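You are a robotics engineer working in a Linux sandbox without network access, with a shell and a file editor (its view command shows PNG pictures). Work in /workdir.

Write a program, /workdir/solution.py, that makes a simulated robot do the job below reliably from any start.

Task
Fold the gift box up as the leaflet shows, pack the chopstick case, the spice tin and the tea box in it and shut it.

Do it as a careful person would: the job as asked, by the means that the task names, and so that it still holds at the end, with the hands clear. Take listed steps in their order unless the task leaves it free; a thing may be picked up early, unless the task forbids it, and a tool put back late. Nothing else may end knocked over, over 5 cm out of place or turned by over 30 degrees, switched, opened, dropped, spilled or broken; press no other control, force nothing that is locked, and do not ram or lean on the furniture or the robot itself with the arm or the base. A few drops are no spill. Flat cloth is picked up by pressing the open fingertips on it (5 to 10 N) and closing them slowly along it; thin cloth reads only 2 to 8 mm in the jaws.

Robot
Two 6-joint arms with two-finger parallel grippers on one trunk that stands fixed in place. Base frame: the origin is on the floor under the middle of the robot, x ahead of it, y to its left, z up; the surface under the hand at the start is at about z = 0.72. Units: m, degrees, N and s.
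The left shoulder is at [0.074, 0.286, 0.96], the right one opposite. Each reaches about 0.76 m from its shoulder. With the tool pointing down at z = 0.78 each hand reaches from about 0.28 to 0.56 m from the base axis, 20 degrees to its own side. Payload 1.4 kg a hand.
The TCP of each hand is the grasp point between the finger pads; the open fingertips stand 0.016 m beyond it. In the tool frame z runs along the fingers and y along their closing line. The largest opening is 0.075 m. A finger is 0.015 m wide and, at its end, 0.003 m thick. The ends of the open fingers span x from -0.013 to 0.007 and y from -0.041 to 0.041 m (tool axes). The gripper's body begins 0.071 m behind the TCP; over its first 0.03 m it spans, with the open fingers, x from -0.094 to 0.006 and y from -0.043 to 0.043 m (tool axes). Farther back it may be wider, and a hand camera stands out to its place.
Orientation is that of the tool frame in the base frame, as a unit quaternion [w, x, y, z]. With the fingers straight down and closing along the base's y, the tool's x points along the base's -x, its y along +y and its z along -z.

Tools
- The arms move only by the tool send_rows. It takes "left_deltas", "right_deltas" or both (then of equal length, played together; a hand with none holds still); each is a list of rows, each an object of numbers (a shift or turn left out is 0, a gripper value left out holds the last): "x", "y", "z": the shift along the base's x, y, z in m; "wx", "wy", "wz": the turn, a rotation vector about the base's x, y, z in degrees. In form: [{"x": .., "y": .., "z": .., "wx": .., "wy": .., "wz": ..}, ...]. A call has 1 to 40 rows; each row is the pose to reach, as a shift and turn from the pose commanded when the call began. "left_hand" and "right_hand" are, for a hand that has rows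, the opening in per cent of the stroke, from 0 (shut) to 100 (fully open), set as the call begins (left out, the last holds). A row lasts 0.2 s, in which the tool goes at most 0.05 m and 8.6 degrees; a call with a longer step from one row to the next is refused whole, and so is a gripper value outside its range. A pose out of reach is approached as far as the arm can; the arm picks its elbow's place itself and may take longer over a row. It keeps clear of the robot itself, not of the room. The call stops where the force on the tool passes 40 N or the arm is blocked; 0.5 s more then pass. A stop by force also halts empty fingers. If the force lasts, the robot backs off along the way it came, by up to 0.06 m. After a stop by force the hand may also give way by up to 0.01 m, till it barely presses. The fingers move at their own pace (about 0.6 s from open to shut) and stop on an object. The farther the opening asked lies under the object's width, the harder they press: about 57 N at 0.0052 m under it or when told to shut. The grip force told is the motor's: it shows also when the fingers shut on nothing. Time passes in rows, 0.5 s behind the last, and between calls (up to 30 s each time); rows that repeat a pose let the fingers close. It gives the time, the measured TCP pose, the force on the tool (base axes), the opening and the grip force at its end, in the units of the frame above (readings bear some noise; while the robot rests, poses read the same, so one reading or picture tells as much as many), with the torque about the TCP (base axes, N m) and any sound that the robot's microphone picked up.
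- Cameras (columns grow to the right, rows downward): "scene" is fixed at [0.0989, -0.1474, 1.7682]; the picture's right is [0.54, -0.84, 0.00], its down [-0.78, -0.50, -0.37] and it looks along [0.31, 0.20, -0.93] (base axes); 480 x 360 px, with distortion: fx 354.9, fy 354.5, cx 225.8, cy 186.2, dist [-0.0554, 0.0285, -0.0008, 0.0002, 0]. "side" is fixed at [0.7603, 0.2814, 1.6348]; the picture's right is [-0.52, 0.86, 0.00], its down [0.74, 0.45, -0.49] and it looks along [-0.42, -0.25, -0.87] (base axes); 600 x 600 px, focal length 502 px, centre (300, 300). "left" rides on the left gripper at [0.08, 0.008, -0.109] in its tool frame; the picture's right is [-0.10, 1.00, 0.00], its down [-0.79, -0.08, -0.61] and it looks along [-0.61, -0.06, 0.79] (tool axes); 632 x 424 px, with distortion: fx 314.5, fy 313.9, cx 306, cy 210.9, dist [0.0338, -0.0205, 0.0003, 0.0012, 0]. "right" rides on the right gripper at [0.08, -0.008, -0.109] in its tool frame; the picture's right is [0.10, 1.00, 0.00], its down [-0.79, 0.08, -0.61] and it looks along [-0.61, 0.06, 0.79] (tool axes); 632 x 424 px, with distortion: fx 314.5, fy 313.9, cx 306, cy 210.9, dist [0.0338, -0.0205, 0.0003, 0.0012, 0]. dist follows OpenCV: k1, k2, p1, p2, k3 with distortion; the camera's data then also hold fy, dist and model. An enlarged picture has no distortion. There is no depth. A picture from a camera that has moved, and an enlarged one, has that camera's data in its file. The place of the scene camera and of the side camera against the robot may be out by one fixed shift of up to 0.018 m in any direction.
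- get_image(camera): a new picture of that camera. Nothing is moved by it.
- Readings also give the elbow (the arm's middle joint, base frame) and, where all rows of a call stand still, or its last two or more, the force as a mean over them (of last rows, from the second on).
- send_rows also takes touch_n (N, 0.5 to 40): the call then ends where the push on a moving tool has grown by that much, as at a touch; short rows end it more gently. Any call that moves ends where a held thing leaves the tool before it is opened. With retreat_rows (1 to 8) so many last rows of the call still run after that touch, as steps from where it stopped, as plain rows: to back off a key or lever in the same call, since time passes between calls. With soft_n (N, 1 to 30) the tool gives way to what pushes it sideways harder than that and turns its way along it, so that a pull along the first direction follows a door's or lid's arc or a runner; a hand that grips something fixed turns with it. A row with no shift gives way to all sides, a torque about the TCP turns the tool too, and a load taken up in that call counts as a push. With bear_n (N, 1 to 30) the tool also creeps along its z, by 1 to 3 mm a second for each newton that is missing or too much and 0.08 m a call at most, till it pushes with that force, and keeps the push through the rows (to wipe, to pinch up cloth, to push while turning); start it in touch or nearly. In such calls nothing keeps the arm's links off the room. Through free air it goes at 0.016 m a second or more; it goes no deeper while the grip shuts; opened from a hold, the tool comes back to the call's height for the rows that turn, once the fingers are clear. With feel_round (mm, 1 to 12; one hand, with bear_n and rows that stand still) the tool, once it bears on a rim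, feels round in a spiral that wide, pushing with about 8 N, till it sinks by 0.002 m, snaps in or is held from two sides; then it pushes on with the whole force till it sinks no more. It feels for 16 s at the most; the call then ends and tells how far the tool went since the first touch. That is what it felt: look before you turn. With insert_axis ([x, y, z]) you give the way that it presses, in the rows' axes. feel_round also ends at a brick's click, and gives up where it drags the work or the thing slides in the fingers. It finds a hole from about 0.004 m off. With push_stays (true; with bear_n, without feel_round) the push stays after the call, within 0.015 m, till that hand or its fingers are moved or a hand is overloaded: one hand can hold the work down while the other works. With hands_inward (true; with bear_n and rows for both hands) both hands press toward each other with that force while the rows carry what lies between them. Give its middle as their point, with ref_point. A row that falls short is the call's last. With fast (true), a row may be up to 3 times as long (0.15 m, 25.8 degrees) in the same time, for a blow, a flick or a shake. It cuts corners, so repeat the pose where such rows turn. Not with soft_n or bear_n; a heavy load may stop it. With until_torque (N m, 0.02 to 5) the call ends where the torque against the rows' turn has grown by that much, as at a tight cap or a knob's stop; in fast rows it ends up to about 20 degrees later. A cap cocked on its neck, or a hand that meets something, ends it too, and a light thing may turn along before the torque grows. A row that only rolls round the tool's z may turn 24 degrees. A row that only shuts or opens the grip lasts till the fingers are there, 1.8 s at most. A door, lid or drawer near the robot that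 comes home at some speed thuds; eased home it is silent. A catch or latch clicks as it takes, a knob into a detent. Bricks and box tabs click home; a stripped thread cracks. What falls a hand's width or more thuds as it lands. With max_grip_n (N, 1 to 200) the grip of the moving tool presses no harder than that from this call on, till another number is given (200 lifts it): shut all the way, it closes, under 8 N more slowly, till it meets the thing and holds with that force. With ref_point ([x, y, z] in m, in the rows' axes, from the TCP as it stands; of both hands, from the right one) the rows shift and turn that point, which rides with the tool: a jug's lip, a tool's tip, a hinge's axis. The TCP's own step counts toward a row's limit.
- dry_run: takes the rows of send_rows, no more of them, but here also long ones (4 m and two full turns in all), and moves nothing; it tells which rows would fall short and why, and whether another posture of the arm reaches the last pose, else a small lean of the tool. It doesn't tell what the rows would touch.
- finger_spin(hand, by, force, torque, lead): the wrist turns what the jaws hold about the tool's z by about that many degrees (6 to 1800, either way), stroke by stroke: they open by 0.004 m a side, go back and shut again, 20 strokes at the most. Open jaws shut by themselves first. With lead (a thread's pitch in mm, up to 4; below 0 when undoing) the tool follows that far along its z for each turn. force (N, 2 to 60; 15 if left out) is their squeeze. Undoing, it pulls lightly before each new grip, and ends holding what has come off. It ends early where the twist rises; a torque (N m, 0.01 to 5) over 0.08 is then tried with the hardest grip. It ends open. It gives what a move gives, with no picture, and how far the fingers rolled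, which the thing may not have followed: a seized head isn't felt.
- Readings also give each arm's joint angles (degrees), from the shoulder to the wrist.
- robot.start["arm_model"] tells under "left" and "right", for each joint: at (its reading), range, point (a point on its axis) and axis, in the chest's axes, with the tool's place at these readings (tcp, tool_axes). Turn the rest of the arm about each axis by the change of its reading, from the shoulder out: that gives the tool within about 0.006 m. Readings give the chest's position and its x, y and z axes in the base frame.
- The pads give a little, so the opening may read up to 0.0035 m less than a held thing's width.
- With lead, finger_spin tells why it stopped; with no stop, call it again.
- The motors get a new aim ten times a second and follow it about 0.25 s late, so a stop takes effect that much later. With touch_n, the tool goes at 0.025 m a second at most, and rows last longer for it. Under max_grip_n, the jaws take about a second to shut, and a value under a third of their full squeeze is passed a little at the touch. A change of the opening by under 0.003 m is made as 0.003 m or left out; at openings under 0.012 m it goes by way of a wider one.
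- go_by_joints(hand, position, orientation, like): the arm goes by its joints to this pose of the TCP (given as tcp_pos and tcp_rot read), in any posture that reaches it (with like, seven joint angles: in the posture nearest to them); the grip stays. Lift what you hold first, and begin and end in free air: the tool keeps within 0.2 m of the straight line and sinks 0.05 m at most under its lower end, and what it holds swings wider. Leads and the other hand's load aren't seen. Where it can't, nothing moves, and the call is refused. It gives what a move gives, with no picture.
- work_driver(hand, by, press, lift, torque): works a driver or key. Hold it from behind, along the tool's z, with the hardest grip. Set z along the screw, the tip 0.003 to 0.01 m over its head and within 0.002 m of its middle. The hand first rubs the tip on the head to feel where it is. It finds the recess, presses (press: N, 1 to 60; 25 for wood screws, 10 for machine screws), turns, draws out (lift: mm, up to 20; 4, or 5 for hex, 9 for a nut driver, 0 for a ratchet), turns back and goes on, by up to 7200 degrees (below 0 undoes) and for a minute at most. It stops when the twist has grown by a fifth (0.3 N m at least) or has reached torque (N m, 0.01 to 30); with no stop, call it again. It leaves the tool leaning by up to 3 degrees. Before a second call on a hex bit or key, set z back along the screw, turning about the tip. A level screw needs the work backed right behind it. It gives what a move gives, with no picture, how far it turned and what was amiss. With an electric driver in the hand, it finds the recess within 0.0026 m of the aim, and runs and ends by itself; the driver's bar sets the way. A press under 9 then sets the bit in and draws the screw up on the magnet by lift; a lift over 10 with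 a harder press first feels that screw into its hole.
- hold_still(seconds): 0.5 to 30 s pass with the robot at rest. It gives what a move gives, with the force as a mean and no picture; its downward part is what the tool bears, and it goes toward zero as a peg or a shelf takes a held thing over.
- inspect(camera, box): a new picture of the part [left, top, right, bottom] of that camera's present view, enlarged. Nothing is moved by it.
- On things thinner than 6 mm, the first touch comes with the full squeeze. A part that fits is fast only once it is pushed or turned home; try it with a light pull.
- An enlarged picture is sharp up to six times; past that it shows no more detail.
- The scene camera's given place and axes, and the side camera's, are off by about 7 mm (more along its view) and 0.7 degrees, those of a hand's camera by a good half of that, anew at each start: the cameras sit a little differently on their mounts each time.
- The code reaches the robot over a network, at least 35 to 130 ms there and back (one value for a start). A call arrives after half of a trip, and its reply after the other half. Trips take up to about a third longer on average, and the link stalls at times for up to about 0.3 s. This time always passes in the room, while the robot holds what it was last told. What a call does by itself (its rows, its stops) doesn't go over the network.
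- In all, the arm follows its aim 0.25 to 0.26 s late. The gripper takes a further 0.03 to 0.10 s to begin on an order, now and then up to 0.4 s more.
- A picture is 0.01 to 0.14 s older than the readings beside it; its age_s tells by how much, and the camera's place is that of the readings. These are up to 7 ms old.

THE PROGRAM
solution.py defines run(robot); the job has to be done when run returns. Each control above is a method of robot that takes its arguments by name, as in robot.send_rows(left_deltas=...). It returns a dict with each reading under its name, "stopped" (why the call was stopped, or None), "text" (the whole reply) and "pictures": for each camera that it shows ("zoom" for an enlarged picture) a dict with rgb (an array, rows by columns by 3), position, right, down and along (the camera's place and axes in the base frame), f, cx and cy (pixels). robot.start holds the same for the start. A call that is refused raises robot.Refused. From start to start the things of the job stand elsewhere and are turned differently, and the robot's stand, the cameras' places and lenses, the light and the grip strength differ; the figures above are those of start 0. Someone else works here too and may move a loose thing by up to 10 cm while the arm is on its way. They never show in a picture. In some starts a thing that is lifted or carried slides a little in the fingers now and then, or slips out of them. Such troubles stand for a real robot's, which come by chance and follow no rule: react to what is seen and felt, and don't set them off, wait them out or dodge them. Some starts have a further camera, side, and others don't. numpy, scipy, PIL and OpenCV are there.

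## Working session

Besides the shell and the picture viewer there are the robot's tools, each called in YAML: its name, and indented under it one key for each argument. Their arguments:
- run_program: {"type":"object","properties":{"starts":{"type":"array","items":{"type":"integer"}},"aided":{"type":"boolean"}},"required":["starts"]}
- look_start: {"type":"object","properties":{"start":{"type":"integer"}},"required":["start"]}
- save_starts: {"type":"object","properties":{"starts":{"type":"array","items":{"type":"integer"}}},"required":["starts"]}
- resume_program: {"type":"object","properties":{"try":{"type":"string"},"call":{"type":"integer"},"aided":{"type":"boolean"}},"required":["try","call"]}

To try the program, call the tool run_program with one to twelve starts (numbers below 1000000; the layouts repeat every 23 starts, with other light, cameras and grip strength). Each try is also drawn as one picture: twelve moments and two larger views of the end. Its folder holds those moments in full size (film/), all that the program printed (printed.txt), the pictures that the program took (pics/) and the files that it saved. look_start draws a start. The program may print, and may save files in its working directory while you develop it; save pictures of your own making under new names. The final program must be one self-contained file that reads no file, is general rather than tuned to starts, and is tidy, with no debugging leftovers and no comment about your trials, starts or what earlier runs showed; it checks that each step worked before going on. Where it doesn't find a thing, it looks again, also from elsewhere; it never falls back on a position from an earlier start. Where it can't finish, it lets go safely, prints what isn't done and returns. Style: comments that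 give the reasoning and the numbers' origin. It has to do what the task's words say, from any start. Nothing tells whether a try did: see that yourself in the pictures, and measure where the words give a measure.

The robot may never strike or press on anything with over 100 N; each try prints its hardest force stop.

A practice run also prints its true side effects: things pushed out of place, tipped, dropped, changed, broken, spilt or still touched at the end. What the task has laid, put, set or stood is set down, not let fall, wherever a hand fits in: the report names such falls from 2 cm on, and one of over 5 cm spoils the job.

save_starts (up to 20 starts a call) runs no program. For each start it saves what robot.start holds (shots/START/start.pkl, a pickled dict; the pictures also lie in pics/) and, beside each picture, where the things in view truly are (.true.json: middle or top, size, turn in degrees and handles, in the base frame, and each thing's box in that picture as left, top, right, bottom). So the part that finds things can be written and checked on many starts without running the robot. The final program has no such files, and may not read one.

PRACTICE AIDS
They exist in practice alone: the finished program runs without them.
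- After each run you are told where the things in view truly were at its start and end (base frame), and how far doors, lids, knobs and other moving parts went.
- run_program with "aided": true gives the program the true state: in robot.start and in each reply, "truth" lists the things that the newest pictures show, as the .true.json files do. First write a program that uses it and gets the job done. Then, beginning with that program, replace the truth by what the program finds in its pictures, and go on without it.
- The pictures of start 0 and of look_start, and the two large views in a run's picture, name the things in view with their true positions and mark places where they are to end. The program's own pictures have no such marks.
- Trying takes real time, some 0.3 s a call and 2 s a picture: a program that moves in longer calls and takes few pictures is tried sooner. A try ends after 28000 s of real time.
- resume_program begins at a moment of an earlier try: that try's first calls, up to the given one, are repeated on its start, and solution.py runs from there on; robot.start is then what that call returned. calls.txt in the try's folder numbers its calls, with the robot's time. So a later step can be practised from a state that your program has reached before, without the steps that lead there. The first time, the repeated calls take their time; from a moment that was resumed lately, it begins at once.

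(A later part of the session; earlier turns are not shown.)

```bash
cd /workdir && src/mk && src/f && cat src/e_rig.py
```

```text
CHECKPOINT shut 476 t=0 05:47:24 cpu 89 /tmp/f4
# ------------------------------------------------------------------------------------------------ both arms and cameras

class Mover:
    """Moves both arms among the things on the table."""

    def __init__(self, robot):
        self.robot = robot
        self.arm = {s: Arm(robot.start, s) for s in SIDE}
        self.both = tuple(self.arm.values())
        self.box = Solid('gift box', PANELS, CARD, 0.)
        self.items = {name: Item(name) for name in GOODS}
        self.heard = []   # the sounds that the microphone has picked up
        self.moving = []  # the arms that moved last

    def call(self, control, **arguments):
        """Call one of the robot's controls, and take in its readings."""
        try:
            reply = getattr(self.robot, control)(**arguments)
        except self.robot.Refused as refusal:
            raise Failed(str(refusal)) from refusal
        self.heard += re.findall(r'\w+', ' '.join(re.findall(r'heard:(.*)', reply['text'])))
        if 'left_tcp_pos' in reply:
            for a in self.both:
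                a.read(reply)
        return reply

    def move(self, paths, speed=.18, spin=40, jaws=(), rest=1, squeeze=None):
        """Take each arm in paths straight through its marks, the arms in step with each other.

        A mark is a pose, or a tuple of a pose, the force to exert there and perhaps a torque; a path is a mark or a
        list of them. speed and spin are per second, and forces change by 25 N a second at most. jaws gives arms'
        openings, squeeze limits their grip, and the last pose is held for rest rows more.
        """
        marks, self.moving = {}, list(paths)
        for a, path in paths.items():
            path = [m if isinstance(m, tuple) else (m,) for m in (path if isinstance(path, list) else [path])]
            marks[a] = [(a.wanted, a.force)] + [(T, np.concatenate([*load, np.zeros(6)])[:6]) for T, *load in path]
        steps = {a: [] for a in paths}
        for i in range(max(map(len, marks.values())) - 1):
            legs = {a: (m + m[-1:] * (i + 1))[i:i + 2] for a, m in marks.items()}
            longest = np.max([(*gap(A, B), norm(G - F)) for (A, F), (B, G) in legs.values()], 0)
            count = max(1, int(np.ceil(max(longest / (speed, spin, 25)) / .2)))  # a row lasts 0.2 s
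            for a, ((A, F), (B, G)) in legs.items():
                steps[a] += [(blend(A, B, t), F + t * (G - F)) for t in np.arange(1, count + 1) / count]
        rows, ends = {a: [] for a in paths}, {}
        for a in paths:
            q, way = a.goal, a.way
            stuck = q if a.force.any() else a.q - LASH * way
            for T, F in steps[a]:
                q, error = a.solve(T, q)
                if error > 3e-3:
                    raise Failed(f'the {a.hand} hand cannot reach')
                # Each joint's command leads by its share of the force, and by its friction in the sense that it
                # moves. Moves no larger than the backlash don't count as a change of sense.
                going = abs(q - stuck) > .12
                way, stuck = np.where(going, np.sign(q - stuck), way), np.where(going, q, stuck)
                wrench = np.r_[F[:3], F[3:] + np.cross(T[:3, :3] @ TIP[:3, 3], F[:3])]
                lead = a.chain.jacobian(q)[1].T @ wrench / STIFF + way * (RUB + RUB_LOAD * abs(a.weight(q)) + LASH)
                rows[a].append(a.chain.links(q + SAG + lead)[0])
            rows[a] += rows[a][-1:] * rest
            ends[a] = q, way, F
        for a in paths:
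            a.goal, a.way, a.force = ends[a]
        options = {a.hand + '_hand': float(np.clip(width / STROKE * 100, 0, 100)) for a, width in dict(jaws).items()}
        self.play(rows, dict(options, max_grip_n=squeeze) if squeeze else options)

    def play(self, rows, options):
        """Send each arm's TCP poses, within the limits of send_rows: 40 rows a call, 0.05 m and 8.6 degrees a row."""
        count = max(map(len, rows.values()))
        # An arm that only presses repeats its command, so that it keeps its force.
        rows = {a: rows.get(a, [a.sent] * count) for a in self.both if a in rows or a.force.any()}
        queue = [[a.sent for a in rows]]
        for row in zip(*rows.values()):
            last = queue[-1]
            parts = int(np.max([np.divide(gap(A, B), (.049, 8.4)) for A, B in zip(last, row)])) + 1
            queue += [[blend(A, B, (i + 1) / parts) for A, B in zip(last, row)] for i in range(parts)]
        batch = dict(zip(rows, zip(*queue[1:41])))
        keys = 'x', 'y', 'z', 'wx', 'wy', 'wz'
        reply = self.call('send_rows', **options, **{
            a.hand + '_deltas': [dict(zip(keys, np.r_[(T - a.sent)[:3, 3], rotv(T @ inv(a.sent))].tolist()))
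                                 for T in poses] for a, poses in batch.items()})
        stopped, done = reply['stopped'], 40
        for a in self.both:  # a stop sets both hands' commands to where they are
            a.sent = a.tcp if stopped else batch.get(a, [a.sent])[-1]
        if stopped and 'held thing left' in stopped and not any(a.load for a in rows):
            # Nothing is carried, so a panel has only slid out from between the fingers: go on from that row.
            row = re.search(r'row (\d+)', stopped)
            done = int(row[1]) if row else done
        elif stopped or 'out of reach' in reply['text']:
            for a in self.both:
                a.sent, a.goal, a.force = a.tcp, a.q, np.zeros(6)
            raise Failed(stopped or 'a hand fell short')
        if queue[done + 1:]:
            self.play(dict(zip(rows, map(list, zip(*queue[done + 1:])))), options)

    @staticmethod
    def confirm(a, limit):
        """A fingertip that stays over so many mm from its aim has jammed on something, or slipped off it.

        The arm gives about 4 mm to a newton, so the limit stands for the force that a step may need.
        """
        if gap(a.tip, a.wanted)[0] > limit / 1e3:
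            raise Failed(f'the {a.hand} hand is off its path')

    def set_jaws(self, a, width, squeeze=None, rest=2):
        self.move({a: (a.wanted, a.force)}, jaws={a: width}, squeeze=squeeze, rest=rest)

    def grip(self, a, squeeze):
        """Shut the jaws, and wait till they stand."""
        for _ in range(8):
            width = a.width
            self.set_jaws(a, 0, squeeze)
            if a.width > width - .0005:
                return

    def rise(self, a, height):
        """Stop pressing, and go straight to this height over the table."""
        self.move({a: [a.wanted, raised(a.wanted, TABLE + height - a.wanted[2, 3])]})

    def gauge(self, a, width, ignore=None):
        """A function of the joints: the arm's distance to the things, the table, the trunk and the other arm."""
        other = self.arm[-a.s]
        others, sizes = other.spheres(other.q, other.width)
        things = [t for t in (self.box, *self.items.values()) if t.T is not None and t.name != ignore]
        tree = cKDTree(np.vstack([t.cloud() for t in things] + [vec(0)]))
        beam, half = apply(a.base, (0, 0, .855)), (.18, .42, .035)  # the trunk's cross beam, under the shoulders

        def clearance(q):
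            P, r = a.spheres(q, width)
            if a.load:
                load = apply(a.tip_at(q) @ a.load.T, a.load.spine)
                P, r = np.vstack([P, load]), np.r_[r, [.03] * len(load)]
            to_trunk = norm(np.maximum(abs(P - beam) - half, 0), axis=1)
            to_other = (norm(P[:, None] - others, axis=2) - sizes).min(1)
            return np.array([(tree.query(P)[0] - r).min(), (P[:, 2] - r).min() - TABLE,
                             (to_trunk - r).min() - .005, (to_other - r)[12:].min() - .02])

        return clearance

    def reach(self, a, goal, width=None):
        """Go to a pose round all obstacles: the shortest free way through a random web of postures."""
        if a.room(goal) < 0:
            raise Failed(f'the {a.hand} hand cannot reach')
        clearance, other = self.gauge(a, max(a.width, width or 0)), self.arm[-a.s]
        nodes, random = [a.goal, a.solve(goal)[0]], np.random.default_rng(0)
        to_things, _, _, to_other = clearance(nodes[1])
        if to_things < -.009:  # more than the spheres stand out from the hand
            raise Failed(f'something is in the way of the {a.hand} hand')
        if to_other < .01 and not other.force.any() and not other.parked:
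            self.park(other)
            return self.reach(a, goal, width)
        ends = [(q, clearance(q) - .003) for q in nodes]

        def free(q):
            """18 mm, which covers the arm's lag. The ends may be closer, if each degree from them gains a mm."""
            need = np.min([least + max(0, norm((q - end) * SWEEP) - 4) / 1e3 for end, least in ends], 0)
            return (clearance(q) >= np.minimum(need, .018)).all()

        nodes += [a.solve(raised(T, up) @ pose(-back * UP))[0] for T in (a.wanted, goal)
                  for up, back in ((.04, 0), (.09, 0), (0, .05), (.05, .05))] + [a.solve(a.park)[0]]
        for i, j in random.integers(len(nodes), size=(60, 2)):
            q = nodes[i] + random.uniform() * (nodes[j] - nodes[i]) + random.normal(0, (14, 12, 12, 20, 20, 35))
            nodes.append(np.clip(q, *(a.chain.range + (4, -4)).T))
        heap, seen = [(0, 0, 0, [a.goal])], set()
        while heap:  # Dijkstra's method; a leg is checked, every 2 degrees, only when its turn comes
            cost, i, _, path = heapq.heappop(heap)
            leg = np.linspace(nodes[i], path[-1], int(abs((nodes[i] - path[-1]) * SWEEP).max() / 2) + 1, False)
            if i in seen or not all(map(free, leg)):
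                continue
            seen.add(i)
            path = path + [*leg[::3][::-1]]
            if i == 1:
                return self.move({a: [a.tip_at(q) for q in path[2:-1]] + [goal]}, .2,
                                 jaws={} if width is None else {a: width})
            for j in set(range(len(nodes))) - seen:
                heapq.heappush(heap, (cost + norm((nodes[j] - nodes[i]) * SWEEP) + 3, j, i, path))
        raise Failed(f'the {a.hand} hand finds no free way')

    def park(self, *arms):
        for a in arms or self.both:
            if not a.parked:
                self.reach(a, a.park)


class Rig(Mover):
    """Brings the cameras and the arms into one frame, and keeps track of the box."""

    def __init__(self, robot):
        super().__init__(robot)
        self.scene = View(robot.start['pictures']['scene'])
        self.skew = np.eye(4)  # corrects the scene camera's given pose
        self.wood = {}         # the table's colour in each camera
        self.bounds = None     # see table_bounds
        self.locked = set()    # the sides whose tabs have clicked
        self.doubts = []       # for each group of hinges worked on since the last look, the angles they may have now

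    @property
    def home(self):
        """Where the robot stands in the common frame."""
        return mm(*np.mean([a.cal[6:8] for a in self.both], 0))

    @property
    def site(self):
        """Where the flat box is worked on: amid both hands' reach, and with its base and walls on the table."""
        return vec(max(self.home[0] + .385, self.bounds[0] + .1), self.home[1], TABLE)

    def view(self, camera, reply):
        view = View(next(iter(reply['pictures'].values())))
        view.T = next((a.tip @ a.eye for a in self.both if a.hand == camera), self.skew @ view.T)
        if camera not in self.wood:
            self.wood[camera] = view.wood()
        view.balance(self.wood[camera])
        for a in self.both:
            view.hide(*a.spheres(a.q, a.width))
        return view

    def look(self, camera):
        return self.view(camera, self.call('get_image', camera=camera))

    def zoom(self, thing, margin):
        """The scene camera's enlarged picture of a thing and so much around it; 60 pixels are the sixfold limit."""
        points = np.vstack([thing.cloud() + margin * vec(*cos_sin(angle)) for angle in range(0, 360, 45)])
        pixels = self.scene.project(apply(inv(self.skew), points))
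        low = np.clip(pixels.min(0), 0, self.scene.size - 60)
        box = np.r_[low, np.clip(pixels.max(0), low + 60, self.scene.size)]
        return self.view('scene', self.call('inspect', camera='scene', box=box.astype(int).tolist()))

    def watch(self, a, point, sideways=False):
        """A hand camera's picture from 0.32 m, with the point 18 degrees off the tool's axis: above the fingers."""
        out = unit(a.outward(point))
        for slope in .3, .5, .8, 1.2:
            R = axes(slope * out - UP, vec(0, -a.s) if sideways else -out)
            T = pose(point - R @ (vec(-.1, 0, .3) + a.mount[:3, 3]), R)
            if a.room(T) > 8 and self.gauge(a, 0)(a.solve(T)[0])[:3].min() > .02:
                self.reach(a, T, 0)
                break
        view = self.look(a.hand)
        self.park(a)
        return view

    def find_blank(self):
        """Find the flat box, if need be with the hands' cameras too. Its known size and flatness then give the scene
        camera's height and tilt. Where that camera sees it fixes the common frame."""
        self.move({a: a.park for a in self.both})
        views, middle = [self.look('scene')], vec(.45, 0, TABLE)
        self.bounds = table_bounds(views[0])
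        for a in None, *self.both:
            if a:
                views.append(self.watch(a, middle))
            box = search(views, self.box.posed(pose(middle)), (.25, .35), range(0, 360, 5), .005)[0]
            view = self.zoom(box, .03)
            given = inv(self.skew) @ view.T
            box = fit([view], box, (20, 12, 6, 4, 3, 3), camera=(.012,) * 3 + (.7,) * 3)
            if box.share >= .4:
                self.box, self.skew = box, view.T @ inv(given)
                return
        raise Failed('the flat box is not in view')

    def sight(self, a):
        """Find from the flat box's outline where the hand's camera is, and refit the arm's errors.

        For the first two sights the hand may be some degrees out, so these begin with a wide search.
        """
        view, wide = self.look(a.hand), len(a.sights) < 2
        if wide:
            view.T = self.box.T @ inv(search([view], self.box, (.08, .08), range(-12, 13, 3))[0].T) @ view.T
        box = fit([view], self.box, (40, 30) * wide + (25, 15, 8, 4, 3, 3), (0,) * 6, camera=(.05,) * 3 + (15,) * 3)
        log('sight', box.points, box.share)
        if box.points > 70 and box.share > .5:
            # The joints' play adds some tenths of a mm and a tenth of a degree to the picture's own error.
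            doubt = np.linalg.inv(box.information) + np.diag([.0004] * 3 + [.12] * 3) ** 2
            a.sights.append((a.q + FLEX * a.weight(a.q) - LASH * a.way, view.T,
                             np.linalg.cholesky(np.linalg.inv(doubt)).T))
            a.calibrate()

    def calibrate(self, a):
        """Sight the flat box from eight postures as unlike as can be: 48 numbers for the arm's 18 errors.

        It holds only if six sights agree and the box has lain still meanwhile.
        """
        random = np.random.default_rng(0)
        for _ in range(4):
            before, middle = self.box.T, apply(self.box.T, mm(0, 50))
            a.sights, poses, clearance = [], [], self.gauge(a, 0)
            for _ in range(2000):  # hands that point down, ahead and inward, as they will at work
                c, s = cos_sin(random.uniform(-40, 140))
                R = axes((random.uniform(-.4, .9), a.s * random.uniform(-.3, 1.1), -1), (-c, -a.s * s, 0))
                gaze = R @ (-.4, 0, .9)
                eye = middle + vec(*random.uniform(-.06, .06, 2)) - gaze * random.uniform(.22, .3)
                T = pose(eye - R @ a.mount[:3, 3], R)
                if gaze[2] < -.6 and T[1, 3] * a.s < .1 and T[0, 3] < .5 and a.room(T) > 12:
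                    q = a.solve(T)[0]
                    if clearance(q).min() > .05:
                        poses.append((T, q))
                if len(poses) == 40:
                    break
            else:
                raise Failed(f'the {a.hand} hand cannot get a view of the box')
            tour = [min(poses, key=lambda p: abs(p[1] - a.q).sum())]
            while len(tour) < 8:
                tour.append(max(poses, key=lambda p: min(norm(p[1] - q) for _, q in tour)))
            while tour:
                tour.sort(key=lambda p: -abs(p[1] - a.q).max())
                T = tour.pop()[0]
                if a.room(T) > 4:
                    self.reach(a, T, 0)
                    self.sight(a)
            self.park(a)
            self.study()
            moved, turned = gap(before, self.box.T)
            log('cal', a.hand, a.cal, a.calibrate(), moved * 1e3, turned)
            if moved < .002 and turned < 1 and (a.calibrate() < 8).sum() >= 6:
                return
            a.cal = a.GUESS.copy()
        raise Failed(f'the {a.hand} arm could not be calibrated')

    def fitted(self, box, views, hinges=()):
        """Fit the box's place, these hinges and those of the big panels that have left the table and can sway.

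        A locked side steadies them. The upright lid, which shows edge on from above, is then left as it is unless
        there are views from both sides as well.
        """
        panels = ('front wall', 'back wall') * (not self.locked)
        panels += ('lid', 'tuck flap') * (not self.locked or len(views) > 2)
        swaying = [name for name in panels if box.angle[name] and name not in hinges]
        return fit(views, box, (24, 16, 10, 6, 4, 3), hinges=(*swaying, *hinges))

    def locate(self, hinges=(), views=()):
        """Find the box again near where it was. Where the arms hide most of it, their own cameras help.

        A true fit finds most of the outline and a false one little of it, so 40 per cent tells them apart.
        """
        box = self.fitted(self.box, views or [self.zoom(self.box, .04)], hinges)
        if box.points < 100 and not views:
            views = [self.zoom(self.box, .04)] + [self.look(a.hand) for a in self.both if not a.parked]
            box = max(box, self.fitted(self.box, views), key=lambda seen: seen.points * (seen.share >= .4))
        if box.share < .4 or box.points < 40:
            raise Failed('the box is not where and as it should be')
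        self.box = box

    def resolve(self, views):
        """Settle the doubts about the hinges; with none, on a box that has a locked side, make sure of the lid."""
        doubts = self.doubts or [{'lid': range(-20, 11, 3), 'tuck flap': (20, 35, 55)}] * bool(self.locked)
        self.box = self.fitted(self.box, views)
        for ranges in doubts:
            self.box = scan(views, self.box, ranges)
        self.locate([name for ranges in doubts for name in ranges], views)
        self.doubts = []

    def study(self):
        """Look at the box with the hands parked. If it is gone, in doubt or has a locked side, look from
        either side as well, where it stands against bare wood.

        The search covers the 10 cm by which it may have been moved.
        """
        self.park()
        if not self.doubts and not self.locked:
            with contextlib.suppress(Failed):
                return self.locate()
        views, around = [self.zoom(self.box, .14)], ((.13, .13), range(-48, 49, 4))
        for a in self.both:
            points = search(views, self.box, *around)[0].cloud()
            views.append(self.watch(a, (points.min(0) + points.max(0)) / 2, sideways=True))
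        guesses = self.box, search(views, self.box, *around)[0]
        self.box = max((self.fitted(box, views) for box in guesses), key=lambda seen: seen.points)
        self.resolve(views[1:] + [self.zoom(self.box, .04)])

    def recheck(self):
        """The box may have been moved while a hand was on its way. Up to 8 mm the hand's last stretch can follow."""
        before = self.box.T
        self.locate()
        if np.greater(gap(before, self.box.T), (.008, 3)).any():
            raise Failed('the box has been moved')
```

run_program:
  starts: [2019,2005]
  aided: true

```text
start 2019: the program ran to its end; ended at 1237 s after 534 calls; force stops 0; side effects: none; picture: runs/127_start2019/film.png
truly, at the start (base frame, m): gift box middle [0.56, -0.128, 0.721], turned 73.0 degrees; chopstick case middle [0.484, 0.2, 0.728], turned -4.0 degrees; gift box inside top [0.556, -0.127, 0.722], turned 73.0 degrees; spice tin middle [0.41, -0.491, 0.729], turned 117.0 degrees; tea box middle [0.38, -0.299, 0.729], turned -9.0 degrees; gift box tuck flap middle [0.315, -0.054, 0.721], turned to -0.0 degrees (shut 90.0, open 0.0); gift box left lid wing middle [0.362, -0.179, 0.721], turned to 0.0 degrees (shut 90.0, open 0.0); gift box left back ear middle [0.445, -0.211, 0.721], turned to 0.0 degrees (shut 90.0, open 0.0); gift box left inner wall middle [0.505, -0.308, 0.721], turned to 0.0 degrees (shut 90.0, open 0.0); gift box right lid wing middle [0.424, 0.024, 0.721], turned to 0.0 degrees (shut 90.0, open 0.0); gift box lid middle [0.394, -0.078, 0.721], turned to -0.0 degrees (shut 90.0, open 0.0); gift box left wall top middle [0.515, -0.276, 0.721], turned to 0.0 degrees (shut 90.0, open 0.0); gift box left outer wall middle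 [0.524, -0.245, 0.721], turned to -0.0 degrees (shut 90.0, open 0.0); gift box back wall middle [0.476, -0.103, 0.721], turned to -0.0 degrees (shut 90.0, open 0.0); gift box right back ear middle [0.511, 0.005, 0.721], turned to 0.0 degrees (shut 90.0, open 0.0); gift box left front ear middle [0.609, -0.261, 0.721], turned to -0.0 degrees (shut 90.0, open 0.0)
truly, at the end (base frame, m): gift box middle [0.402, 0.003, 0.721], turned -90.0 degrees; chopstick case middle [0.408, 0.005, 0.748], turned -90.0 degrees; gift box inside top [0.406, 0.003, 0.722], turned -90.0 degrees; spice tin middle [0.403, 0.032, 0.731], turned -180.0 degrees; tea box middle [0.403, -0.029, 0.731], turned 1.0 degrees
truly, parts that move: gift box tuck flap turns from 90 (shut) to 0 (open) degrees: -0 at the start, -0 to 114.1 on the way, 88.1 at the end; gift box left lid wing turns from 90 (shut) to 0 (open) degrees: 0 at the start, 0 to 172 on the way, 96.3 at the end; gift box left back ear turns from 90 (shut) to 0 (open) degrees: 0 at the start, -5.1 to 156.7 on the way, 89.5 at the end; gift box left inner wall turns from 90 (shut) to 0 (open) degrees: 0 at the start, 0 to 108.9 on the way, 91.6 at the end; gift box right lid wing turns from 90 (shut) to 0 (open) degrees: 0 at the start, -5.5 to 169.2 on the way, 93.1 at the end; gift box lid turns from 90 (shut) to 0 (open) degrees: -0 at the start, -24.7 to 91.5 on the way, 91.5 at the end; gift box left wall top turns from 90 (shut) to 0 (open) degrees: 0 at the start, 0 to 103.4 on the way, 88.5 at the end; gift box left outer wall turns from 90 (shut) to 0 (open) degrees: -0 at the start, -0.1 to 90.4 on the way, 89.6 at the end

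start 2005: the program ran to its end; ended at 719 s after 370 calls; force stops 0; side effects: gift box left side is still touched; gift box left front ear is still touched; gift box left back ear is still touched; picture: runs/127_start2005/film.png
truly, at the start (base frame, m): gift box middle [0.332, 0.069, 0.721], turned -90.0 degrees; chopstick case middle [0.431, 0.337, 0.728], turned 170.0 degrees; gift box inside top [0.336, 0.069, 0.722], turned -90.0 degrees; spice tin middle [0.288, -0.252, 0.729], turned 9.0 degrees; tea box middle [0.471, -0.228, 0.729], turned 17.0 degrees; gift box left back ear middle [0.418, 0.182, 0.721], turned to 0.0 degrees (shut 90.0, open 0.0); gift box right inner wall middle [0.332, -0.119, 0.721], turned to 0.0 degrees (shut 90.0, open 0.0); gift box left wall top middle [0.333, 0.224, 0.721], turned to 0.0 degrees (shut 90.0, open 0.0); gift box left outer wall middle [0.333, 0.191, 0.721], turned to -0.0 degrees (shut 90.0, open 0.0); gift box left inner wall middle [0.333, 0.257, 0.721], turned to 0.0 degrees (shut 90.0, open 0.0); gift box right wall top middle [0.332, -0.087, 0.721], turned to 0.0 degrees (shut 90.0, open 0.0); gift box right outer wall middle [0.332, -0.053, 0.721], turned to -0.0 degrees (shut 90.0, open 0.0); gift box left lid wing middle [0.507, 0.174, 0.721], turned to 0.0 degrees (shut 90.0, open 0.0); gift box right back ear middle [0.417, -0.045, 0.721], turned to 0.0 degrees (shut 90.0, open 0.0); gift box back wall middle [0.419, 0.068, 0.721], turned to -0.0 degrees (shut 90.0, open 0.0); gift box left front ear middle [0.247, 0.182, 0.721], turned to -0.0 degrees (shut 90.0, open 0.0)
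truly, at the end (base frame, m): gift box middle [0.298, -0.035, 0.721], turned -64.0 degrees; chopstick case middle [0.439, 0.373, 0.728], turned -180.0 degrees; gift box inside top [0.302, -0.034, 0.722], turned -64.0 degrees; spice tin middle [0.36, -0.37, 0.729], turned 1.0 degrees; tea box middle [0.475, -0.37, 0.729], turned 0.0 degrees; gift box left outer wall middle [0.245, 0.074, 0.721], turned to 0.0 degrees (shut 90.0, open 0.0); gift box left wall top middle [0.231, 0.104, 0.721], turned to -0.0 degrees (shut 90.0, open 0.0); gift box left front ear middle [0.235, 0.017, 0.75], turned to 123.1 degrees (shut 90.0, open 0.0); gift box left inner wall middle [0.216, 0.134, 0.721], turned to 0.1 degrees (shut 90.0, open 0.0); gift box left back ear middle [0.301, 0.066, 0.758], turned to 86.9 degrees (shut 90.0, open 0.0); gift box front wall middle [0.249, -0.059, 0.752], turned to 92.3 degrees (shut 90.0, open 0.0); gift box left lid wing middle [0.357, 0.11, 0.822], turned to -1.1 degrees (shut 90.0, open 0.0); gift box back wall middle [0.361, -0.005, 0.749], turned to 64.3 degrees (shut 90.0, open 0.0); gift box lid middle [0.402, 0.015, 0.821], turned to -10.0 degrees (shut 90.0, open 0.0); gift box right back ear middle [0.38, -0.097, 0.758], turned to 84.0 degrees (shut 90.0, open 0.0); gift box right front ear middle [0.295, -0.163, 0.75], turned to -8.2 degrees (shut 90.0, open 0.0)
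truly, parts that move: gift box left back ear turns from 90 (shut) to 0 (open) degrees: 0 at the start, -4.9 to 154.2 on the way, 86.9 at the end; gift box right inner wall turns from 90 (shut) to 0 (open) degrees: 0 at the start, 0 to 0.1 on the way, 0.1 at the end; gift box left wall top turns from 90 (shut) to 0 (open) degrees: 0 at the start, -0.1 to 0 on the way, -0 at the end; gift box left outer wall turns from 90 (shut) to 0 (open) degrees: -0 at the start, -0 to 0.9 on the way, 0 at the end; gift box left inner wall turns from 90 (shut) to 0 (open) degrees: 0 at the start, 0 to 0.1 on the way, 0.1 at the end; gift box right wall top turns from 90 (shut) to 0 (open) degrees: 0 at the start, -0.1 to 0 on the way, -0.1 at the end; gift box right outer wall turns from 90 (shut) to 0 (open) degrees: -0 at the start, -0 to -0 on the way, 0 at the end; gift box left lid wing turns from 90 (shut) to 0 (open) degrees: 0 at the start, -5.3 to 0.1 on the way, -1.1 at the end
```

```bash
cd /workdir; cat src/l; ls runs/127_start2005 | head -30; grep -n "CHECKPOINT" runs/127_start2005/out.txt; awk '/CHECKPOINT walls/{f=1} f' runs/127_start2005/out.txt | cut -c1-230 | head -120
```

```text
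#!/bin/bash
# l [grep -v pattern] : log of the newest run
cd /workdir/runs; n=${R:-$(ls | tail -1 | cut -c1-3)}; for d in ${n}_start${S:-*}; do echo == $d; sed -n "/${FROM:-.}/,/${TO:-zzzz}/p" $d/out.txt | grep -Ev " spot |^sight|^width${1:+|$1}" | cut -c1-${W:-170}; done
calls.txt
cp_cal.pkl
cp_edges.pkl
cp_walls.pkl
film
film.png
log00.pkl
log01.pkl
log02.pkl
log03.pkl
log04.pkl
log05.pkl
out.txt
pics
printed.txt
solution.py
24:CHECKPOINT cal 45 t=73 05:48:59
71:CHECKPOINT edges 168 t=334 05:52:45
81:CHECKPOINT walls 197 t=422 05:54:20
CHECKPOINT walls 197 t=422 05:54:20
#199 locate 226 0.83 err [0.1 0. -0. ]
#205 shifted left 8 L [45 11 45] e[-5 5 3] w2
#210 locate 400 0.92 err [-0.2 -0.5 -0.6]
#212 locate 318 0.92 err [0.3 -0.6 -0.4]
#218 shifted left 11 L [0 -61 43] e[0 1 1] w2
#223 locate 401 0.94 err [-0.4 -0.7 -0.1]
#225 locate 324 0.95 err [0.1 -0.7 -0.4]
#229 locate 323 0.93 err [0.3 -0.7 -0.3]
#231 half L [-101 33 33] e[-3 0 -2] R [33 22 -1] e[-2 -6 -4] w54
#232 ear L [-59 46 20] e[-2 -1 1] R [33 22 0] e[-2 -6 -4] w54
#236 locate 261 0.87 err [0.3 -0.7 -0.3]
#238 round L [-73 -55 34] e[2 -1 2] w52 R [38 -19 -1] e[2 -6 -5] w54
#242 pinch L [-57 -54 31] e[-1 2 -1] w11 R [36 -13 4] e[1 0 0] w54
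#255 locate 567 0.65 err [-0. -0.8 0.1] lfe 94 lbe 88
#257 locate 242 0.75 err [0. -0.6 -0. ]
#261 locate 245 0.76 err [-0. -0.7 -0.3] lfe 94/85
#263 half L [-33 29 2] e[-1 -3 -2] w54 R [103 44 37] e[5 3 -1]
!264 right hand out of reach, approached as far as the arm can: row 4 (row 4: the arm would meet the other arm; short by 0.006 m and 2.0 degrees)
ears: a hand fell short
!265 right hand out of reach, approached as far as the arm can: row 1 (row 1: the arm would meet the other arm; short by 0.007 m and 1.0 degrees)
!266 right hand out of reach, approached as far as the arm can: row 1 (row 1: the arm would meet the other arm; short by 0.007 m and 1.0 degrees)
#282 locate 697 0.80 err [0.7 -0.6 -0.4] rfe 104 rbe 85
#286 locate 697 0.80 err [-28.8 57. -20.6] fw 83/92 lfe 94/129 rfe 104/-8
ears: the box is not where and as it should be
!287 left hand out of reach, approached as far as the arm can: row 4 (row 4: the arm would meet the robot's body; short by 0.023 m and 4.0 degrees)
!288 left hand out of reach, approached as far as the arm can: row 1 (row 1: the arm would meet the robot's body; short by 0.008 m and 1.0 degrees)
!289 left hand out of reach, approached as far as the arm can: row 1 (row 1: the arm would meet the robot's body; short by 0.026 m and 2.0 degrees)
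!292 left hand out of reach, approached as far as the arm can: row 1 (row 1: the arm would meet the robot's body; short by 0.004 m and 1.0 degrees)
!293 left hand out of reach, approached as far as the arm can: row 1 (row 1: the arm would meet the robot's body; short by 0.012 m and 2.0 degrees)
!294 left hand out of reach, approached as far as the arm can: row 1 (row 1: the arm would meet the robot's body; short by 0.015 m and 3.0 degrees)
!295 left hand out of reach, approached as far as the arm can: row 1 (row 1: the arm would meet the robot's body; short by 0.027 m and 3.0 degrees)
!296 left hand out of reach, approached as far as the arm can: row 1 (row 1: the arm would meet the robot's body; short by 0.013 m and 2.0 degrees)
!297 left hand out of reach, approached as far as the arm can: row 1 (row 1: the arm would meet the robot's body; short by 0.014 m and 3.0 degrees)
!298 left hand out of reach, approached as far as the arm can: row 1 (row 1: the arm would meet the robot's body; short by 0.026 m and 3.0 degrees)
ears: the left hand finds no free way
!299 left hand out of reach, approached as far as the arm can: row 1 (row 1: the arm would meet the robot's body; short by 0.014 m and 2.0 degrees)
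!300 left hand out of reach, approached as far as the arm can: row 1 (row 1: the arm would meet the robot's body; short by 0.013 m and 3.0 degrees)
!301 left hand out of reach, approached as far as the arm can: row 1 (row 1: the arm would meet the robot's body; short by 0.027 m and 3.0 degrees)
!302 left hand out of reach, approached as far as the arm can: row 1 (row 1: the arm would meet the robot's body; short by 0.013 m and 2.0 degrees)
!303 left hand out of reach, approached as far as the arm can: row 1 (row 1: the arm would meet the robot's body; short by 0.015 m and 3.0 degrees)
!304 left hand out of reach, approached as far as the arm can: row 1 (row 1: the arm would meet the robot's body; short by 0.026 m and 3.0 degrees)
!305 left hand out of reach, approached as far as the arm can: row 1 (row 1: the arm would meet the robot's body; short by 0.013 m and 2.0 degrees)
!306 left hand out of reach, approached as far as the arm can: row 1 (row 1: the arm would meet the robot's body; short by 0.013 m and 2.0 degrees)
!307 left hand out of reach, approached as far as the arm can: row 1 (row 1: the arm would meet the robot's body; short by 0.027 m and 2.0 degrees)
!308 left hand out of reach, approached as far as the arm can: row 1 (row 1: the arm would meet the robot's body; short by 0.012 m and 2.0 degrees)
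!309 left hand out of reach, approached as far as the arm can: row 1 (row 1: the arm would meet the robot's body; short by 0.013 m and 2.0 degrees)
!310 left hand out of reach, approached as far as the arm can: row 1 (row 1: the arm would meet the robot's body; short by 0.027 m and 2.0 degrees)
ears: the left hand finds no free way
!311 left hand out of reach, approached as far as the arm can: row 1 (row 1: the arm would meet the robot's body; short by 0.012 m and 2.0 degrees)
!312 left hand out of reach, approached as far as the arm can: row 1 (row 1: the arm would meet the robot's body; short by 0.014 m and 2.0 degrees)
!313 left hand out of reach, approached as far as the arm can: row 1 (row 1: the arm would meet the robot's body; short by 0.027 m and 2.0 degrees)
!314 left hand out of reach, approached as far as the arm can: row 1 (row 1: the arm would meet the robot's body; short by 0.013 m and 2.0 degrees)
!315 left hand out of reach, approached as far as the arm can: row 1 (row 1: the arm would meet the robot's body; short by 0.013 m and 2.0 degrees)
!316 left hand out of reach, approached as far as the arm can: row 1 (row 1: the arm would meet the robot's body; short by 0.026 m and 2.0 degrees)
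!317 left hand out of reach, approached as far as the arm can: row 1 (row 1: the arm would meet the robot's body; short by 0.013 m and 2.0 degrees)
!318 left hand out of reach, approached as far as the arm can: row 1 (row 1: the arm would meet the robot's body; short by 0.014 m and 2.0 degrees)
!319 left hand out of reach, approached as far as the arm can: row 1 (row 1: the arm would meet the robot's body; short by 0.027 m and 2.0 degrees)
!320 left hand out of reach, approached as far as the arm can: row 1 (row 1: the arm would meet the robot's body; short by 0.013 m and 2.0 degrees)
!321 left hand out of reach, approached as far as the arm can: row 1 (row 1: the arm would meet the robot's body; short by 0.013 m and 2.0 degrees)
!322 left hand out of reach, approached as far as the arm can: row 1 (row 1: the arm would meet the robot's body; short by 0.028 m and 2.0 degrees)
ears: the left hand finds no free way
!323 left hand out of reach, approached as far as the arm can: row 1 (row 1: the arm would meet the robot's body; short by 0.013 m and 2.0 degrees)
!324 left hand out of reach, approached as far as the arm can: row 1 (row 1: the arm would meet the robot's body; short by 0.013 m and 2.0 degrees)
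!325 left hand out of reach, approached as far as the arm can: row 1 (row 1: the arm would meet the robot's body; short by 0.026 m and 2.0 degrees)
!326 left hand out of reach, approached as far as the arm can: row 1 (row 1: the arm would meet the robot's body; short by 0.012 m and 2.0 degrees)
!327 left hand out of reach, approached as far as the arm can: row 1 (row 1: the arm would meet the robot's body; short by 0.013 m and 2.0 degrees)
!328 left hand out of reach, approached as far as the arm can: row 1 (row 1: the arm would meet the robot's body; short by 0.027 m and 2.0 degrees)
!329 left hand out of reach, approached as far as the arm can: row 1 (row 1: the arm would meet the robot's body; short by 0.012 m and 2.0 degrees)
!330 left hand out of reach, approached as far as the arm can: row 1 (row 1: the arm would meet the robot's body; short by 0.014 m and 2.0 degrees)
!331 left hand out of reach, approached as far as the arm can: row 1 (row 1: the arm would meet the robot's body; short by 0.025 m and 2.0 degrees)
!332 left hand out of reach, approached as far as the arm can: row 1 (row 1: the arm would meet the robot's body; short by 0.012 m and 2.0 degrees)
!333 left hand out of reach, approached as far as the arm can: row 1 (row 1: the arm would meet the robot's body; short by 0.015 m and 2.0 degrees)
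!334 left hand out of reach, approached as far as the arm can: row 1 (row 1: the arm would meet the robot's body; short by 0.027 m and 2.0 degrees)
ears: the left hand finds no free way
!335 left hand out of reach, approached as far as the arm can: row 1 (row 1: the arm would meet the robot's body; short by 0.011 m and 2.0 degrees)
!336 left hand out of reach, approached as far as the arm can: row 1 (row 1: the arm would meet the robot's body; short by 0.014 m and 3.0 degrees)
!337 left hand out of reach, approached as far as the arm can: row 1 (row 1: the arm would meet the robot's body; short by 0.027 m and 2.0 degrees)
!338 left hand out of reach, approached as far as the arm can: row 1 (row 1: the arm would meet the robot's body; short by 0.013 m and 2.0 degrees)
!339 left hand out of reach, approached as far as the arm can: row 1 (row 1: the arm would meet the robot's body; short by 0.014 m and 2.0 degrees)
!340 left hand out of reach, approached as far as the arm can: row 1 (row 1: the arm would meet the robot's body; short by 0.027 m and 2.0 degrees)
!341 left hand out of reach, approached as far as the arm can: row 1 (row 1: the arm would meet the robot's body; short by 0.013 m and 2.0 degrees)
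!342 left hand out of reach, approached as far as the arm can: row 1 (row 1: the arm would meet the robot's body; short by 0.014 m and 2.0 degrees)
!343 left hand out of reach, approached as far as the arm can: row 1 (row 1: the arm would meet the robot's body; short by 0.027 m and 2.0 degrees)
!344 left hand out of reach, approached as far as the arm can: row 1 (row 1: the arm would meet the robot's body; short by 0.013 m and 2.0 degrees)
!345 left hand out of reach, approached as far as the arm can: row 1 (row 1: the arm would meet the robot's body; short by 0.014 m and 2.0 degrees)
!346 left hand out of reach, approached as far as the arm can: row 1 (row 1: the arm would meet the robot's body; short by 0.027 m and 2.0 degrees)
ears: the left hand finds no free way
!347 left hand out of reach, approached as far as the arm can: row 1 (row 1: the arm would meet the robot's body; short by 0.013 m and 2.0 degrees)
!348 left hand out of reach, approached as far as the arm can: row 1 (row 1: the arm would meet the robot's body; short by 0.013 m and 2.0 degrees)
!349 left hand out of reach, approached as far as the arm can: row 1 (row 1: the arm would meet the robot's body; short by 0.027 m and 2.0 degrees)
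!350 left hand out of reach, approached as far as the arm can: row 1 (row 1: the arm would meet the robot's body; short by 0.013 m and 2.0 degrees)
!351 left hand out of reach, approached as far as the arm can: row 1 (row 1: the arm would meet the robot's body; short by 0.014 m and 2.0 degrees)
!352 left hand out of reach, approached as far as the arm can: row 1 (row 1: the arm would meet the robot's body; short by 0.026 m and 2.0 degrees)
!353 left hand out of reach, approached as far as the arm can: row 1 (row 1: the arm would meet the robot's body; short by 0.013 m and 2.0 degrees)
!354 left hand out of reach, approached as far as the arm can: row 1 (row 1: the arm would meet the robot's body; short by 0.014 m and 2.0 degrees)
!355 left hand out of reach, approached as far as the arm can: row 1 (row 1: the arm would meet the robot's body; short by 0.027 m and 2.0 degrees)
!356 left hand out of reach, approached as far as the arm can: row 1 (row 1: the arm would meet the robot's body; short by 0.013 m and 2.0 degrees)
!357 left hand out of reach, approached as far as the arm can: row 1 (row 1: the arm would meet the robot's body; short by 0.014 m and 2.0 degrees)
!358 left hand out of reach, approached as far as the arm can: row 1 (row 1: the arm would meet the robot's body; short by 0.027 m and 2.0 degrees)
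[('run', 2027), ('<module>', 1)] AssertionError()
!359 left hand out of reach, approached as far as the arm can: row 1 (row 1: the arm would meet the robot's body; short by 0.013 m and 2.0 degrees)
!360 left hand out of reach, approached as far as the arm can: row 1 (row 1: the arm would meet the robot's body; short by 0.014 m and 2.0 degrees)
!361 left hand out of reach, approached as far as the arm can: row 1 (row 1: the arm would meet the robot's body; short by 0.027 m and 2.0 degrees)
!362 left hand out of reach, approached as far as the arm can: row 1 (row 1: the arm would meet the robot's body; short by 0.013 m and 2.0 degrees)
!363 left hand out of reach, approached as far as the arm can: row 1 (row 1: the arm would meet the robot's body; short by 0.014 m and 2.0 degrees)
!364 left hand out of reach, approached as far as the arm can: row 1 (row 1: the arm would meet the robot's body; short by 0.026 m and 2.0 degrees)
!365 left hand out of reach, approached as far as the arm can: row 1 (row 1: the arm would meet the robot's body; short by 0.012 m and 2.0 degrees)
!366 left hand out of reach, approached as far as the arm can: row 1 (row 1: the arm would meet the robot's body; short by 0.014 m and 2.0 degrees)
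!367 left hand out of reach, approached as far as the arm can: row 1 (row 1: the arm would meet the robot's body; short by 0.026 m and 2.0 degrees)
!368 left hand out of reach, approached as far as the arm can: row 1 (row 1: the arm would meet the robot's body; short by 0.013 m and 2.0 degrees)
!369 left hand out of reach, approached as far as the arm can: row 1 (row 1: the arm would meet the robot's body; short by 0.013 m and 2.0 degrees)
!370 left hand out of reach, approached as far as the arm can: row 1 (row 1: the arm would meet the robot's body; short by 0.026 m and 2.0 degrees)
```

```bash
cd /workdir && cat src/dbg.py
```

```text
import builtins, os, sys, pickle, time
np.set_printoptions(precision=1, suppress=True, linewidth=200)
def log(*a):
    s = ' '.join('%.2f' % x if isinstance(x, (float, np.floating)) else str(x) for x in a)
    with open('out.txt', 'a') as f: builtins.print(' '.join(s.split()).replace('[ ', '['), file=f)
print = log
Rig.calls = 0; Rig.align = None; Rig.true = {}; Rig.clock = 0
def truth(r):
    return {t['name'].replace('gift box ', ''): t for t in r.get('truth') or []}
def short(n):
    return ''.join(w[0] for w in n.split()) if ' ' in n else n
def true_box(T):
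    b = T['gift box']; yaw = rad(b['yaw'])
    ref = {'front wall': (0, -.056), 'back wall': (0, .056), 'left outer wall': (-.0907, 0), 'right outer wall': (.0907, 0)}
    P = np.array([(0, 0)] + [ref[n] for n in ref if n in T]); Q = np.array([b['centre'][:2]] + [T[n]['pivot'][:2] for n in ref if n in T])
    p = (P - P.mean(0)) @ [1, 1j]; q = (Q - Q.mean(0)) @ [1, 1j]
    R = rotm([0, 0, deg(np.angle((q * p.conj()).sum() + .004 * np.exp(1j * yaw)))])
    return pose([*(Q - P @ R[:2, :2].T).mean(0), 0.72], R)
def angles(T):
    s = ' '.join('%s=%.0f' % (short(n), t['now']) for n, t in sorted(T.items()) if abs(t.get('now', 0)) > 1.5 and not (n != 'back wall' and abs(t['now'] - 90) < 2.5 and n.split()[-1] in ('ear', 'top', 'wall')))
    b = T.get('gift box')
    return s + (' | box %d %d %d' % (b['centre'][0] * 1e3, b['centre'][1] * 1e3, b['yaw']) + (' tilt %d' % b['tilt'] if b['tilt'] else '') if b else '')
def wrap(cls, name):
    def deco(f):
        inner = getattr(cls, name); setattr(cls, name, lambda g, *a, **k: f(g, inner, *a, **k))
    return deco
@wrap(Rig, 'call')
def _(g, inner, control, **k):
    Rig.last = g; r = inner(g, control, **k); g.calls += 1; g.clock = r.get('time_s', g.clock)
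    if r.get('pictures'): g.true = truth(r)
    else:
        for a in g.both: a.felt = r.get(a.hand + '_ft_force', (0, 0, 0))
        extra = [l[:150] for l in r['text'].split('\n') if not l.startswith(('time_s', 'left_', 'right_', 'chest', 'left joints allow', 'right joints allow', 'stops so far'))]
        if extra: log('!%d' % g.calls, *extra)
        if r['stopped'] and 'force' in r['stopped'] and g.box.T is not None: say(g, 'STOP', cam='side', size=.5, at=(0, -.03, .08))
    return r
@wrap(Rig, 'view')
def _(g, inner, camera, r):
    v = inner(g, camera, r); f = sys._getframe(3)
    if camera == 'scene': g.seen = g.true
    e = dict(tag=f.f_code.co_name, cam=camera, n=g.calls, pic=next(iter(r['pictures'].values())), T=v.T, wood=g.wood[camera], spheres=[a.spheres(a.q, a.width) for a in g.both], tips=[a.tip for a in g.both],
             truth=g.true, align=g.align, box=(g.box.T, dict(g.box.angle)), items={n: i.T for n, i in g.items.items()})
    with open('log%02d.pkl' % (g.calls // 50), 'ab') as f: pickle.dump(e, f)
    return v
def miss(g, T, truly, period=360):
    E = inv(g.align @ truly) @ T; return np.r_[E[:2, 3] * 1e3, (rotv(E)[2] + period / 2) % period - period / 2]
@wrap(Rig, 'locate')
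def _(g, inner, hinges=(), views=(), **k):
    g.box.__dict__.setdefault('points', 0); g.box.__dict__.setdefault('share', 0)
    try: return inner(g, hinges, views, **k)
    finally:
        b = g.box; T = g.seen
        if g.align is None and 'gift box' in T: g.align = b.T @ inv(true_box(T))
        log('#%d locate' % g.calls, b.points, b.share, 'err', miss(g, b.T, true_box(T)) if 'gift box' in T else np.r_[b.T[:2, 3] * 1e3, rotv(b.T)[2]].round(), *['%s %.0f' % (short(n), b.angle[n]) + ('/%.0f' % T[n]['now'] if n in T else '') for n in PANELS if n in hinges or n in T and abs(T[n]['now'] - b.angle[n]) > (5 if b.angle[n] else 12)])
def say(g, tag, size=.42, cam='scene', at=(0, .03, .04)):
    s = ''; B = g.box.T
    for a in g.both:
        if gap(a.wanted, a.park)[0] > .02: s += ' %s %s e%s' % (a.hand[0].upper(), (apply(inv(B), a.tip[:3, 3]) * 1e3).round().astype(int), (B[:3, :3].T @ (a.tip - a.wanted)[:3, 3] * 1e3).round().astype(int)) + (' w%.0f' % (a.width * 1e3)) * int(a.width > .001) + (' f%s q%s' % ((B[:3, :3].T @ a.felt).round().astype(int), a.q.round().astype(int)) if 'force' in SHOW else '')
    if size and (tag == 'STOP' or sys._getframe(1).f_code.co_name in SHOW):
        v = g.scene if cam == 'scene' or g.side_view is None else g.side_view; p = apply(B, at); u = v.project(p); h = v.f[0] * size / norm(p - v.T[:3, 3]) / 2 * v.size / v.size[1]
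        r = g.call('inspect', camera='scene' if v is g.scene else 'side', box=np.r_[np.maximum(u - h, 0), np.minimum(u + h, v.size)].astype(int).tolist()); s += ' | ' + angles(g.true)
        with open('log%02d.pkl' % (g.calls // 50), 'ab') as f: pickle.dump(dict(tag=tag, n=g.calls, pic=r['pictures']['zoom']), f)
    log('#%d' % g.calls, tag, s)
SHOW = ()
def pack(o):
    if isinstance(o, Solid): return ('Solid', o.name, o.T, o.angle)
    if isinstance(o, (Arm, Chain, View)): return ('obj', type(o).__name__, pack(o.__dict__))
    return {k: pack(v) for k, v in o.items() if k not in ('robot', 'both', 'moving')} if isinstance(o, dict) else o
def unpack(o):
    if isinstance(o, tuple) and o and isinstance(o[0], str):
        if o[0] == 'Solid':
            s = (Item(o[1]) if o[1] in GOODS else Solid(o[1], PANELS, 1.6, 0.)).posed(*o[2:]); s.points = 0; s.share = 0.; return s
        if o[0] == 'obj':
            c = globals()[o[1]]; x = c.__new__(c); x.__dict__.update(unpack(o[2])); return x
    return {k: unpack(v) for k, v in o.items()} if isinstance(o, dict) else o
def checkpoint(g, name):
    pickle.dump(pack(g.__dict__), open('cp_%s.pkl' % name, 'wb')); log('CHECKPOINT', name, g.calls, 't=%.0f' % g.clock, time.strftime('%H:%M:%S'))
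def restore(robot, path):
    g = Job.__new__(Job); g.__dict__.update(unpack(pickle.load(open('/workdir/runs/' + path, 'rb')))); g.robot = robot; g.moving = []; g.__dict__.setdefault('doubts', ()); 'locked' in g.__dict__ or g.__dict__.update(heard=[], locked={s for s in SIDE if g.box.angle[SIDE[s] + ' inner wall'] > 80}); g.both = tuple(g.arm.values()); return g
def fresh(robot):
    g = Job(robot); p = robot.start['pictures'].get('side'); g.side_view = p and View(p); return g
def guarded(f):
    def run(robot):
        try: f(robot)
        except Exception:
            import traceback; log([(f.name, f.lineno) for f in traceback.extract_tb(sys.exc_info()[2])][1:], repr(sys.exc_info()[1]))
        with contextlib.suppress(Exception): 'stay' in SHOW or Rig.last.withdraw()
    return run

def item_error(g, it):
    t = g.seen.get(it.name)
    return miss(g, it.T, pose(t['centre'], rotm(t['yaw'] * UP)), 180).round() if t and g.align is not None else (it.T[:2, 3] * 1e3).round()
def closeup(g, a, tag, half=40):
    v = View(g.robot.start['pictures'][a.hand]) if False else None
    p = apply(inv(a.eye), (0, 0, 0)); u = np.array([310, 211]) + 314 * p[:2] / p[2]
    r = g.call('inspect', camera=a.hand, box=np.r_[u - (1.5 * half, half), u + (1.5 * half, half)].astype(int).tolist())
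    with open('log%02d.pkl' % (g.calls // 50), 'ab') as f: pickle.dump(dict(tag=tag, n=g.calls, pic=r['pictures']['zoom']), f)
    say(g, tag + ' ' + angles(g.true) + ' f%s' % (g.box.T[:3, :3].T @ a.felt).round(), 0)
def resume(robot, specs):
    import glob
    r = robot.start if 'left_joint angles' in robot.start else robot.hold_still(seconds=.5); q = np.r_[r['left_joint angles'], r['right_joint angles']]
    G = [(restore(robot, p[14:]), name, last) for run, name, last in specs for p in glob.glob('/workdir/runs/%s/cp_%s.pkl' % (run + '_start*' * ('_' not in run), name))]
    g, name, last = min(G, key=lambda o: norm(np.r_[o[0].arm[-1].q, o[0].arm[1].q] - np.delete(q, (2, 9))) + abs(o[0].clock - r['time_s']) / 10); g.calls += r is not robot.start; return g, name, last
```

```bash
cd /workdir && cat src/off.py dev/sheet.py; sed -n 262,295p runs/127_start2005/calls.txt | tr '\n' ';'; python3 dev/sheet.py 127_start2005 4 340 261-292; ls runs/127_start2005/film
```

```text
import glob
for f in sorted(glob.glob('/workdir/src/[a-g]_*.py'))+['/workdir/src/dbg.py']: exec(open(f).read())
print = log = builtins.print
sys.path.insert(0,'/workdir/dev'); from sheet import load
from PIL import Image
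def review(e):
    v=View(e['pic']); v.T=e['T'].copy(); v.balance(e['wood'])
    for s in e['spheres']: v.hide(*s)
    return v
def grid(ims,cols,W=None):
    if W: ims=[cv2.resize(i,(W,W*i.shape[0]//i.shape[1]),interpolation=cv2.INTER_AREA) for i in ims]
    H=max(i.shape[0] for i in ims); W=max(i.shape[1] for i in ims); ims=[np.pad(i,((0,H-i.shape[0]),(0,W-i.shape[1]),(0,0))) for i in ims]; ims+=[0*ims[0]]*(-len(ims)%cols)
    Image.fromarray(np.vstack([np.hstack(ims[i:i+cols]) for i in range(0,len(ims),cols)])).save('/workdir/dev/t.png')
def draw(v,thing,screen=None,tag=''):
    im=(255*(v.rgb/255)**.7*(.6+.4*v.clear[...,None])).astype('u1'); k,p,uv,n,o=v.edges(thing,screen); d,ok=v.find_edges(thing,uv,n,o,3)
    for u,g_,oo in zip(uv,ok&(abs(d)<2),o): cv2.circle(im,tuple(np.round(u).astype(int).tolist()),1,((0,255,0) if oo else (255,255,0)) if g_ else (255,0,0) if oo else (255,0,255),-1)
    cv2.putText(im,tag,(3,16),0,.55,(255,255,255),2); return im
def near(g,a,T,w=0,panels=('lid','tuck flap','left lid wing','right lid wing'),first=0):
    q,e=a.solve(T); P,r=a.spheres(q,w); P,r=P[first:],r[first:]; k,p=g.box.skin; names=list(PANELS); ok=np.isin(k,[names.index(n) for n in panels])&np.array([Solid.within(g.box.hulls[i]-(0,0,.002),x[None])[0] for i,x in zip(k,p)])
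    d,j=cKDTree(g.box.place(k[ok],p[ok])).query(P); i=(d-r).argmin(); return round((d-r)[i]*1e3) if e<3e-3 else -99,i+first
import sys,pickle,glob,numpy as np,cv2
from PIL import Image
# sheet.py run [cols width] [filter: call numbers a-b, or tags]
def load(run):
    L=[]
    for p in sorted(glob.glob(sorted(glob.glob(f'/workdir/runs/{run}') or glob.glob(f'/workdir/runs/{run}*'))[-1]+'/log*.pkl')):
        f=open(p,'rb')
        while f.peek(1):L.append(pickle.load(f))
    return L
if __name__=='__main__':
    L=load(sys.argv[1]);cols=int(sys.argv[2]);W=int(sys.argv[3]);F=sys.argv[4:]
    def ok(l):
        for f in F:
            if f.replace('-','').isdigit():
                a=f.split('-')
                if int(a[0])<=l['n']<=int(a[-1]):return True
            elif l['tag'].startswith(f):return True
        return not F
    ims=[];L=[l for l in L if ok(l)];H=int(W*max(l['pic']['rgb'].shape[0]/l['pic']['rgb'].shape[1] for l in L))
    for l in L:
        im=l['pic']['rgb'];im=cv2.resize(im,(W,int(W*im.shape[0]/im.shape[1])),interpolation=cv2.INTER_AREA);im=(255*(im/255)**.7).astype('u1')
        o=np.zeros((H,W,3),'u1');o[:len(im)]=im[:H];cv2.putText(o,'%d %s'%(l['n'],l['tag']),(3,16),0,.55,(255,255,0),2);ims.append(o)
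    ims+=[0*ims[0]]*(-len(ims)%cols)
    Image.fromarray(np.vstack([np.hstack(ims[i:i+cols]) for i in range(0,len(ims),cols)])).save('/workdir/dev/t.png')
262 576.8 s send_rows;263 580.4 s send_rows;264 581.8 s send_rows;265 582.6 s send_rows;266 583.8 s send_rows;267 585.6 s send_rows;268 587.0 s send_rows;269 588.0 s send_rows;270 589.9 s send_rows;271 591.5 s send_rows;272 593.1 s send_rows;273 598.6 s send_rows;274 604.1 s send_rows;275 604.1 s inspect;276 608.4 s send_rows;277 608.5 s get_image;278 612.8 s send_rows;279 618.1 s send_rows;280 618.1 s get_image;281 623.2 s send_rows;282 624.0 s inspect;283 631.1 s send_rows;284 631.2 s inspect;285 631.4 s inspect;286 631.4 s get_image;287 633.0 s send_rows;288 634.2 s send_rows;289 635.0 s send_rows;290 636.6 s send_rows;291 638.6 s send_rows;292 639.4 s send_rows;293 640.8 s send_rows;294 641.5 s send_rows;295 642.3 s send_rows;00_0s.png
01_18s.png
02_50s.png
03_90s.png
04_113s.png
05_167s.png
06_216s.png
07_307s.png
08_389s.png
09_536s.png
10_631s.png
11_719s.png
```

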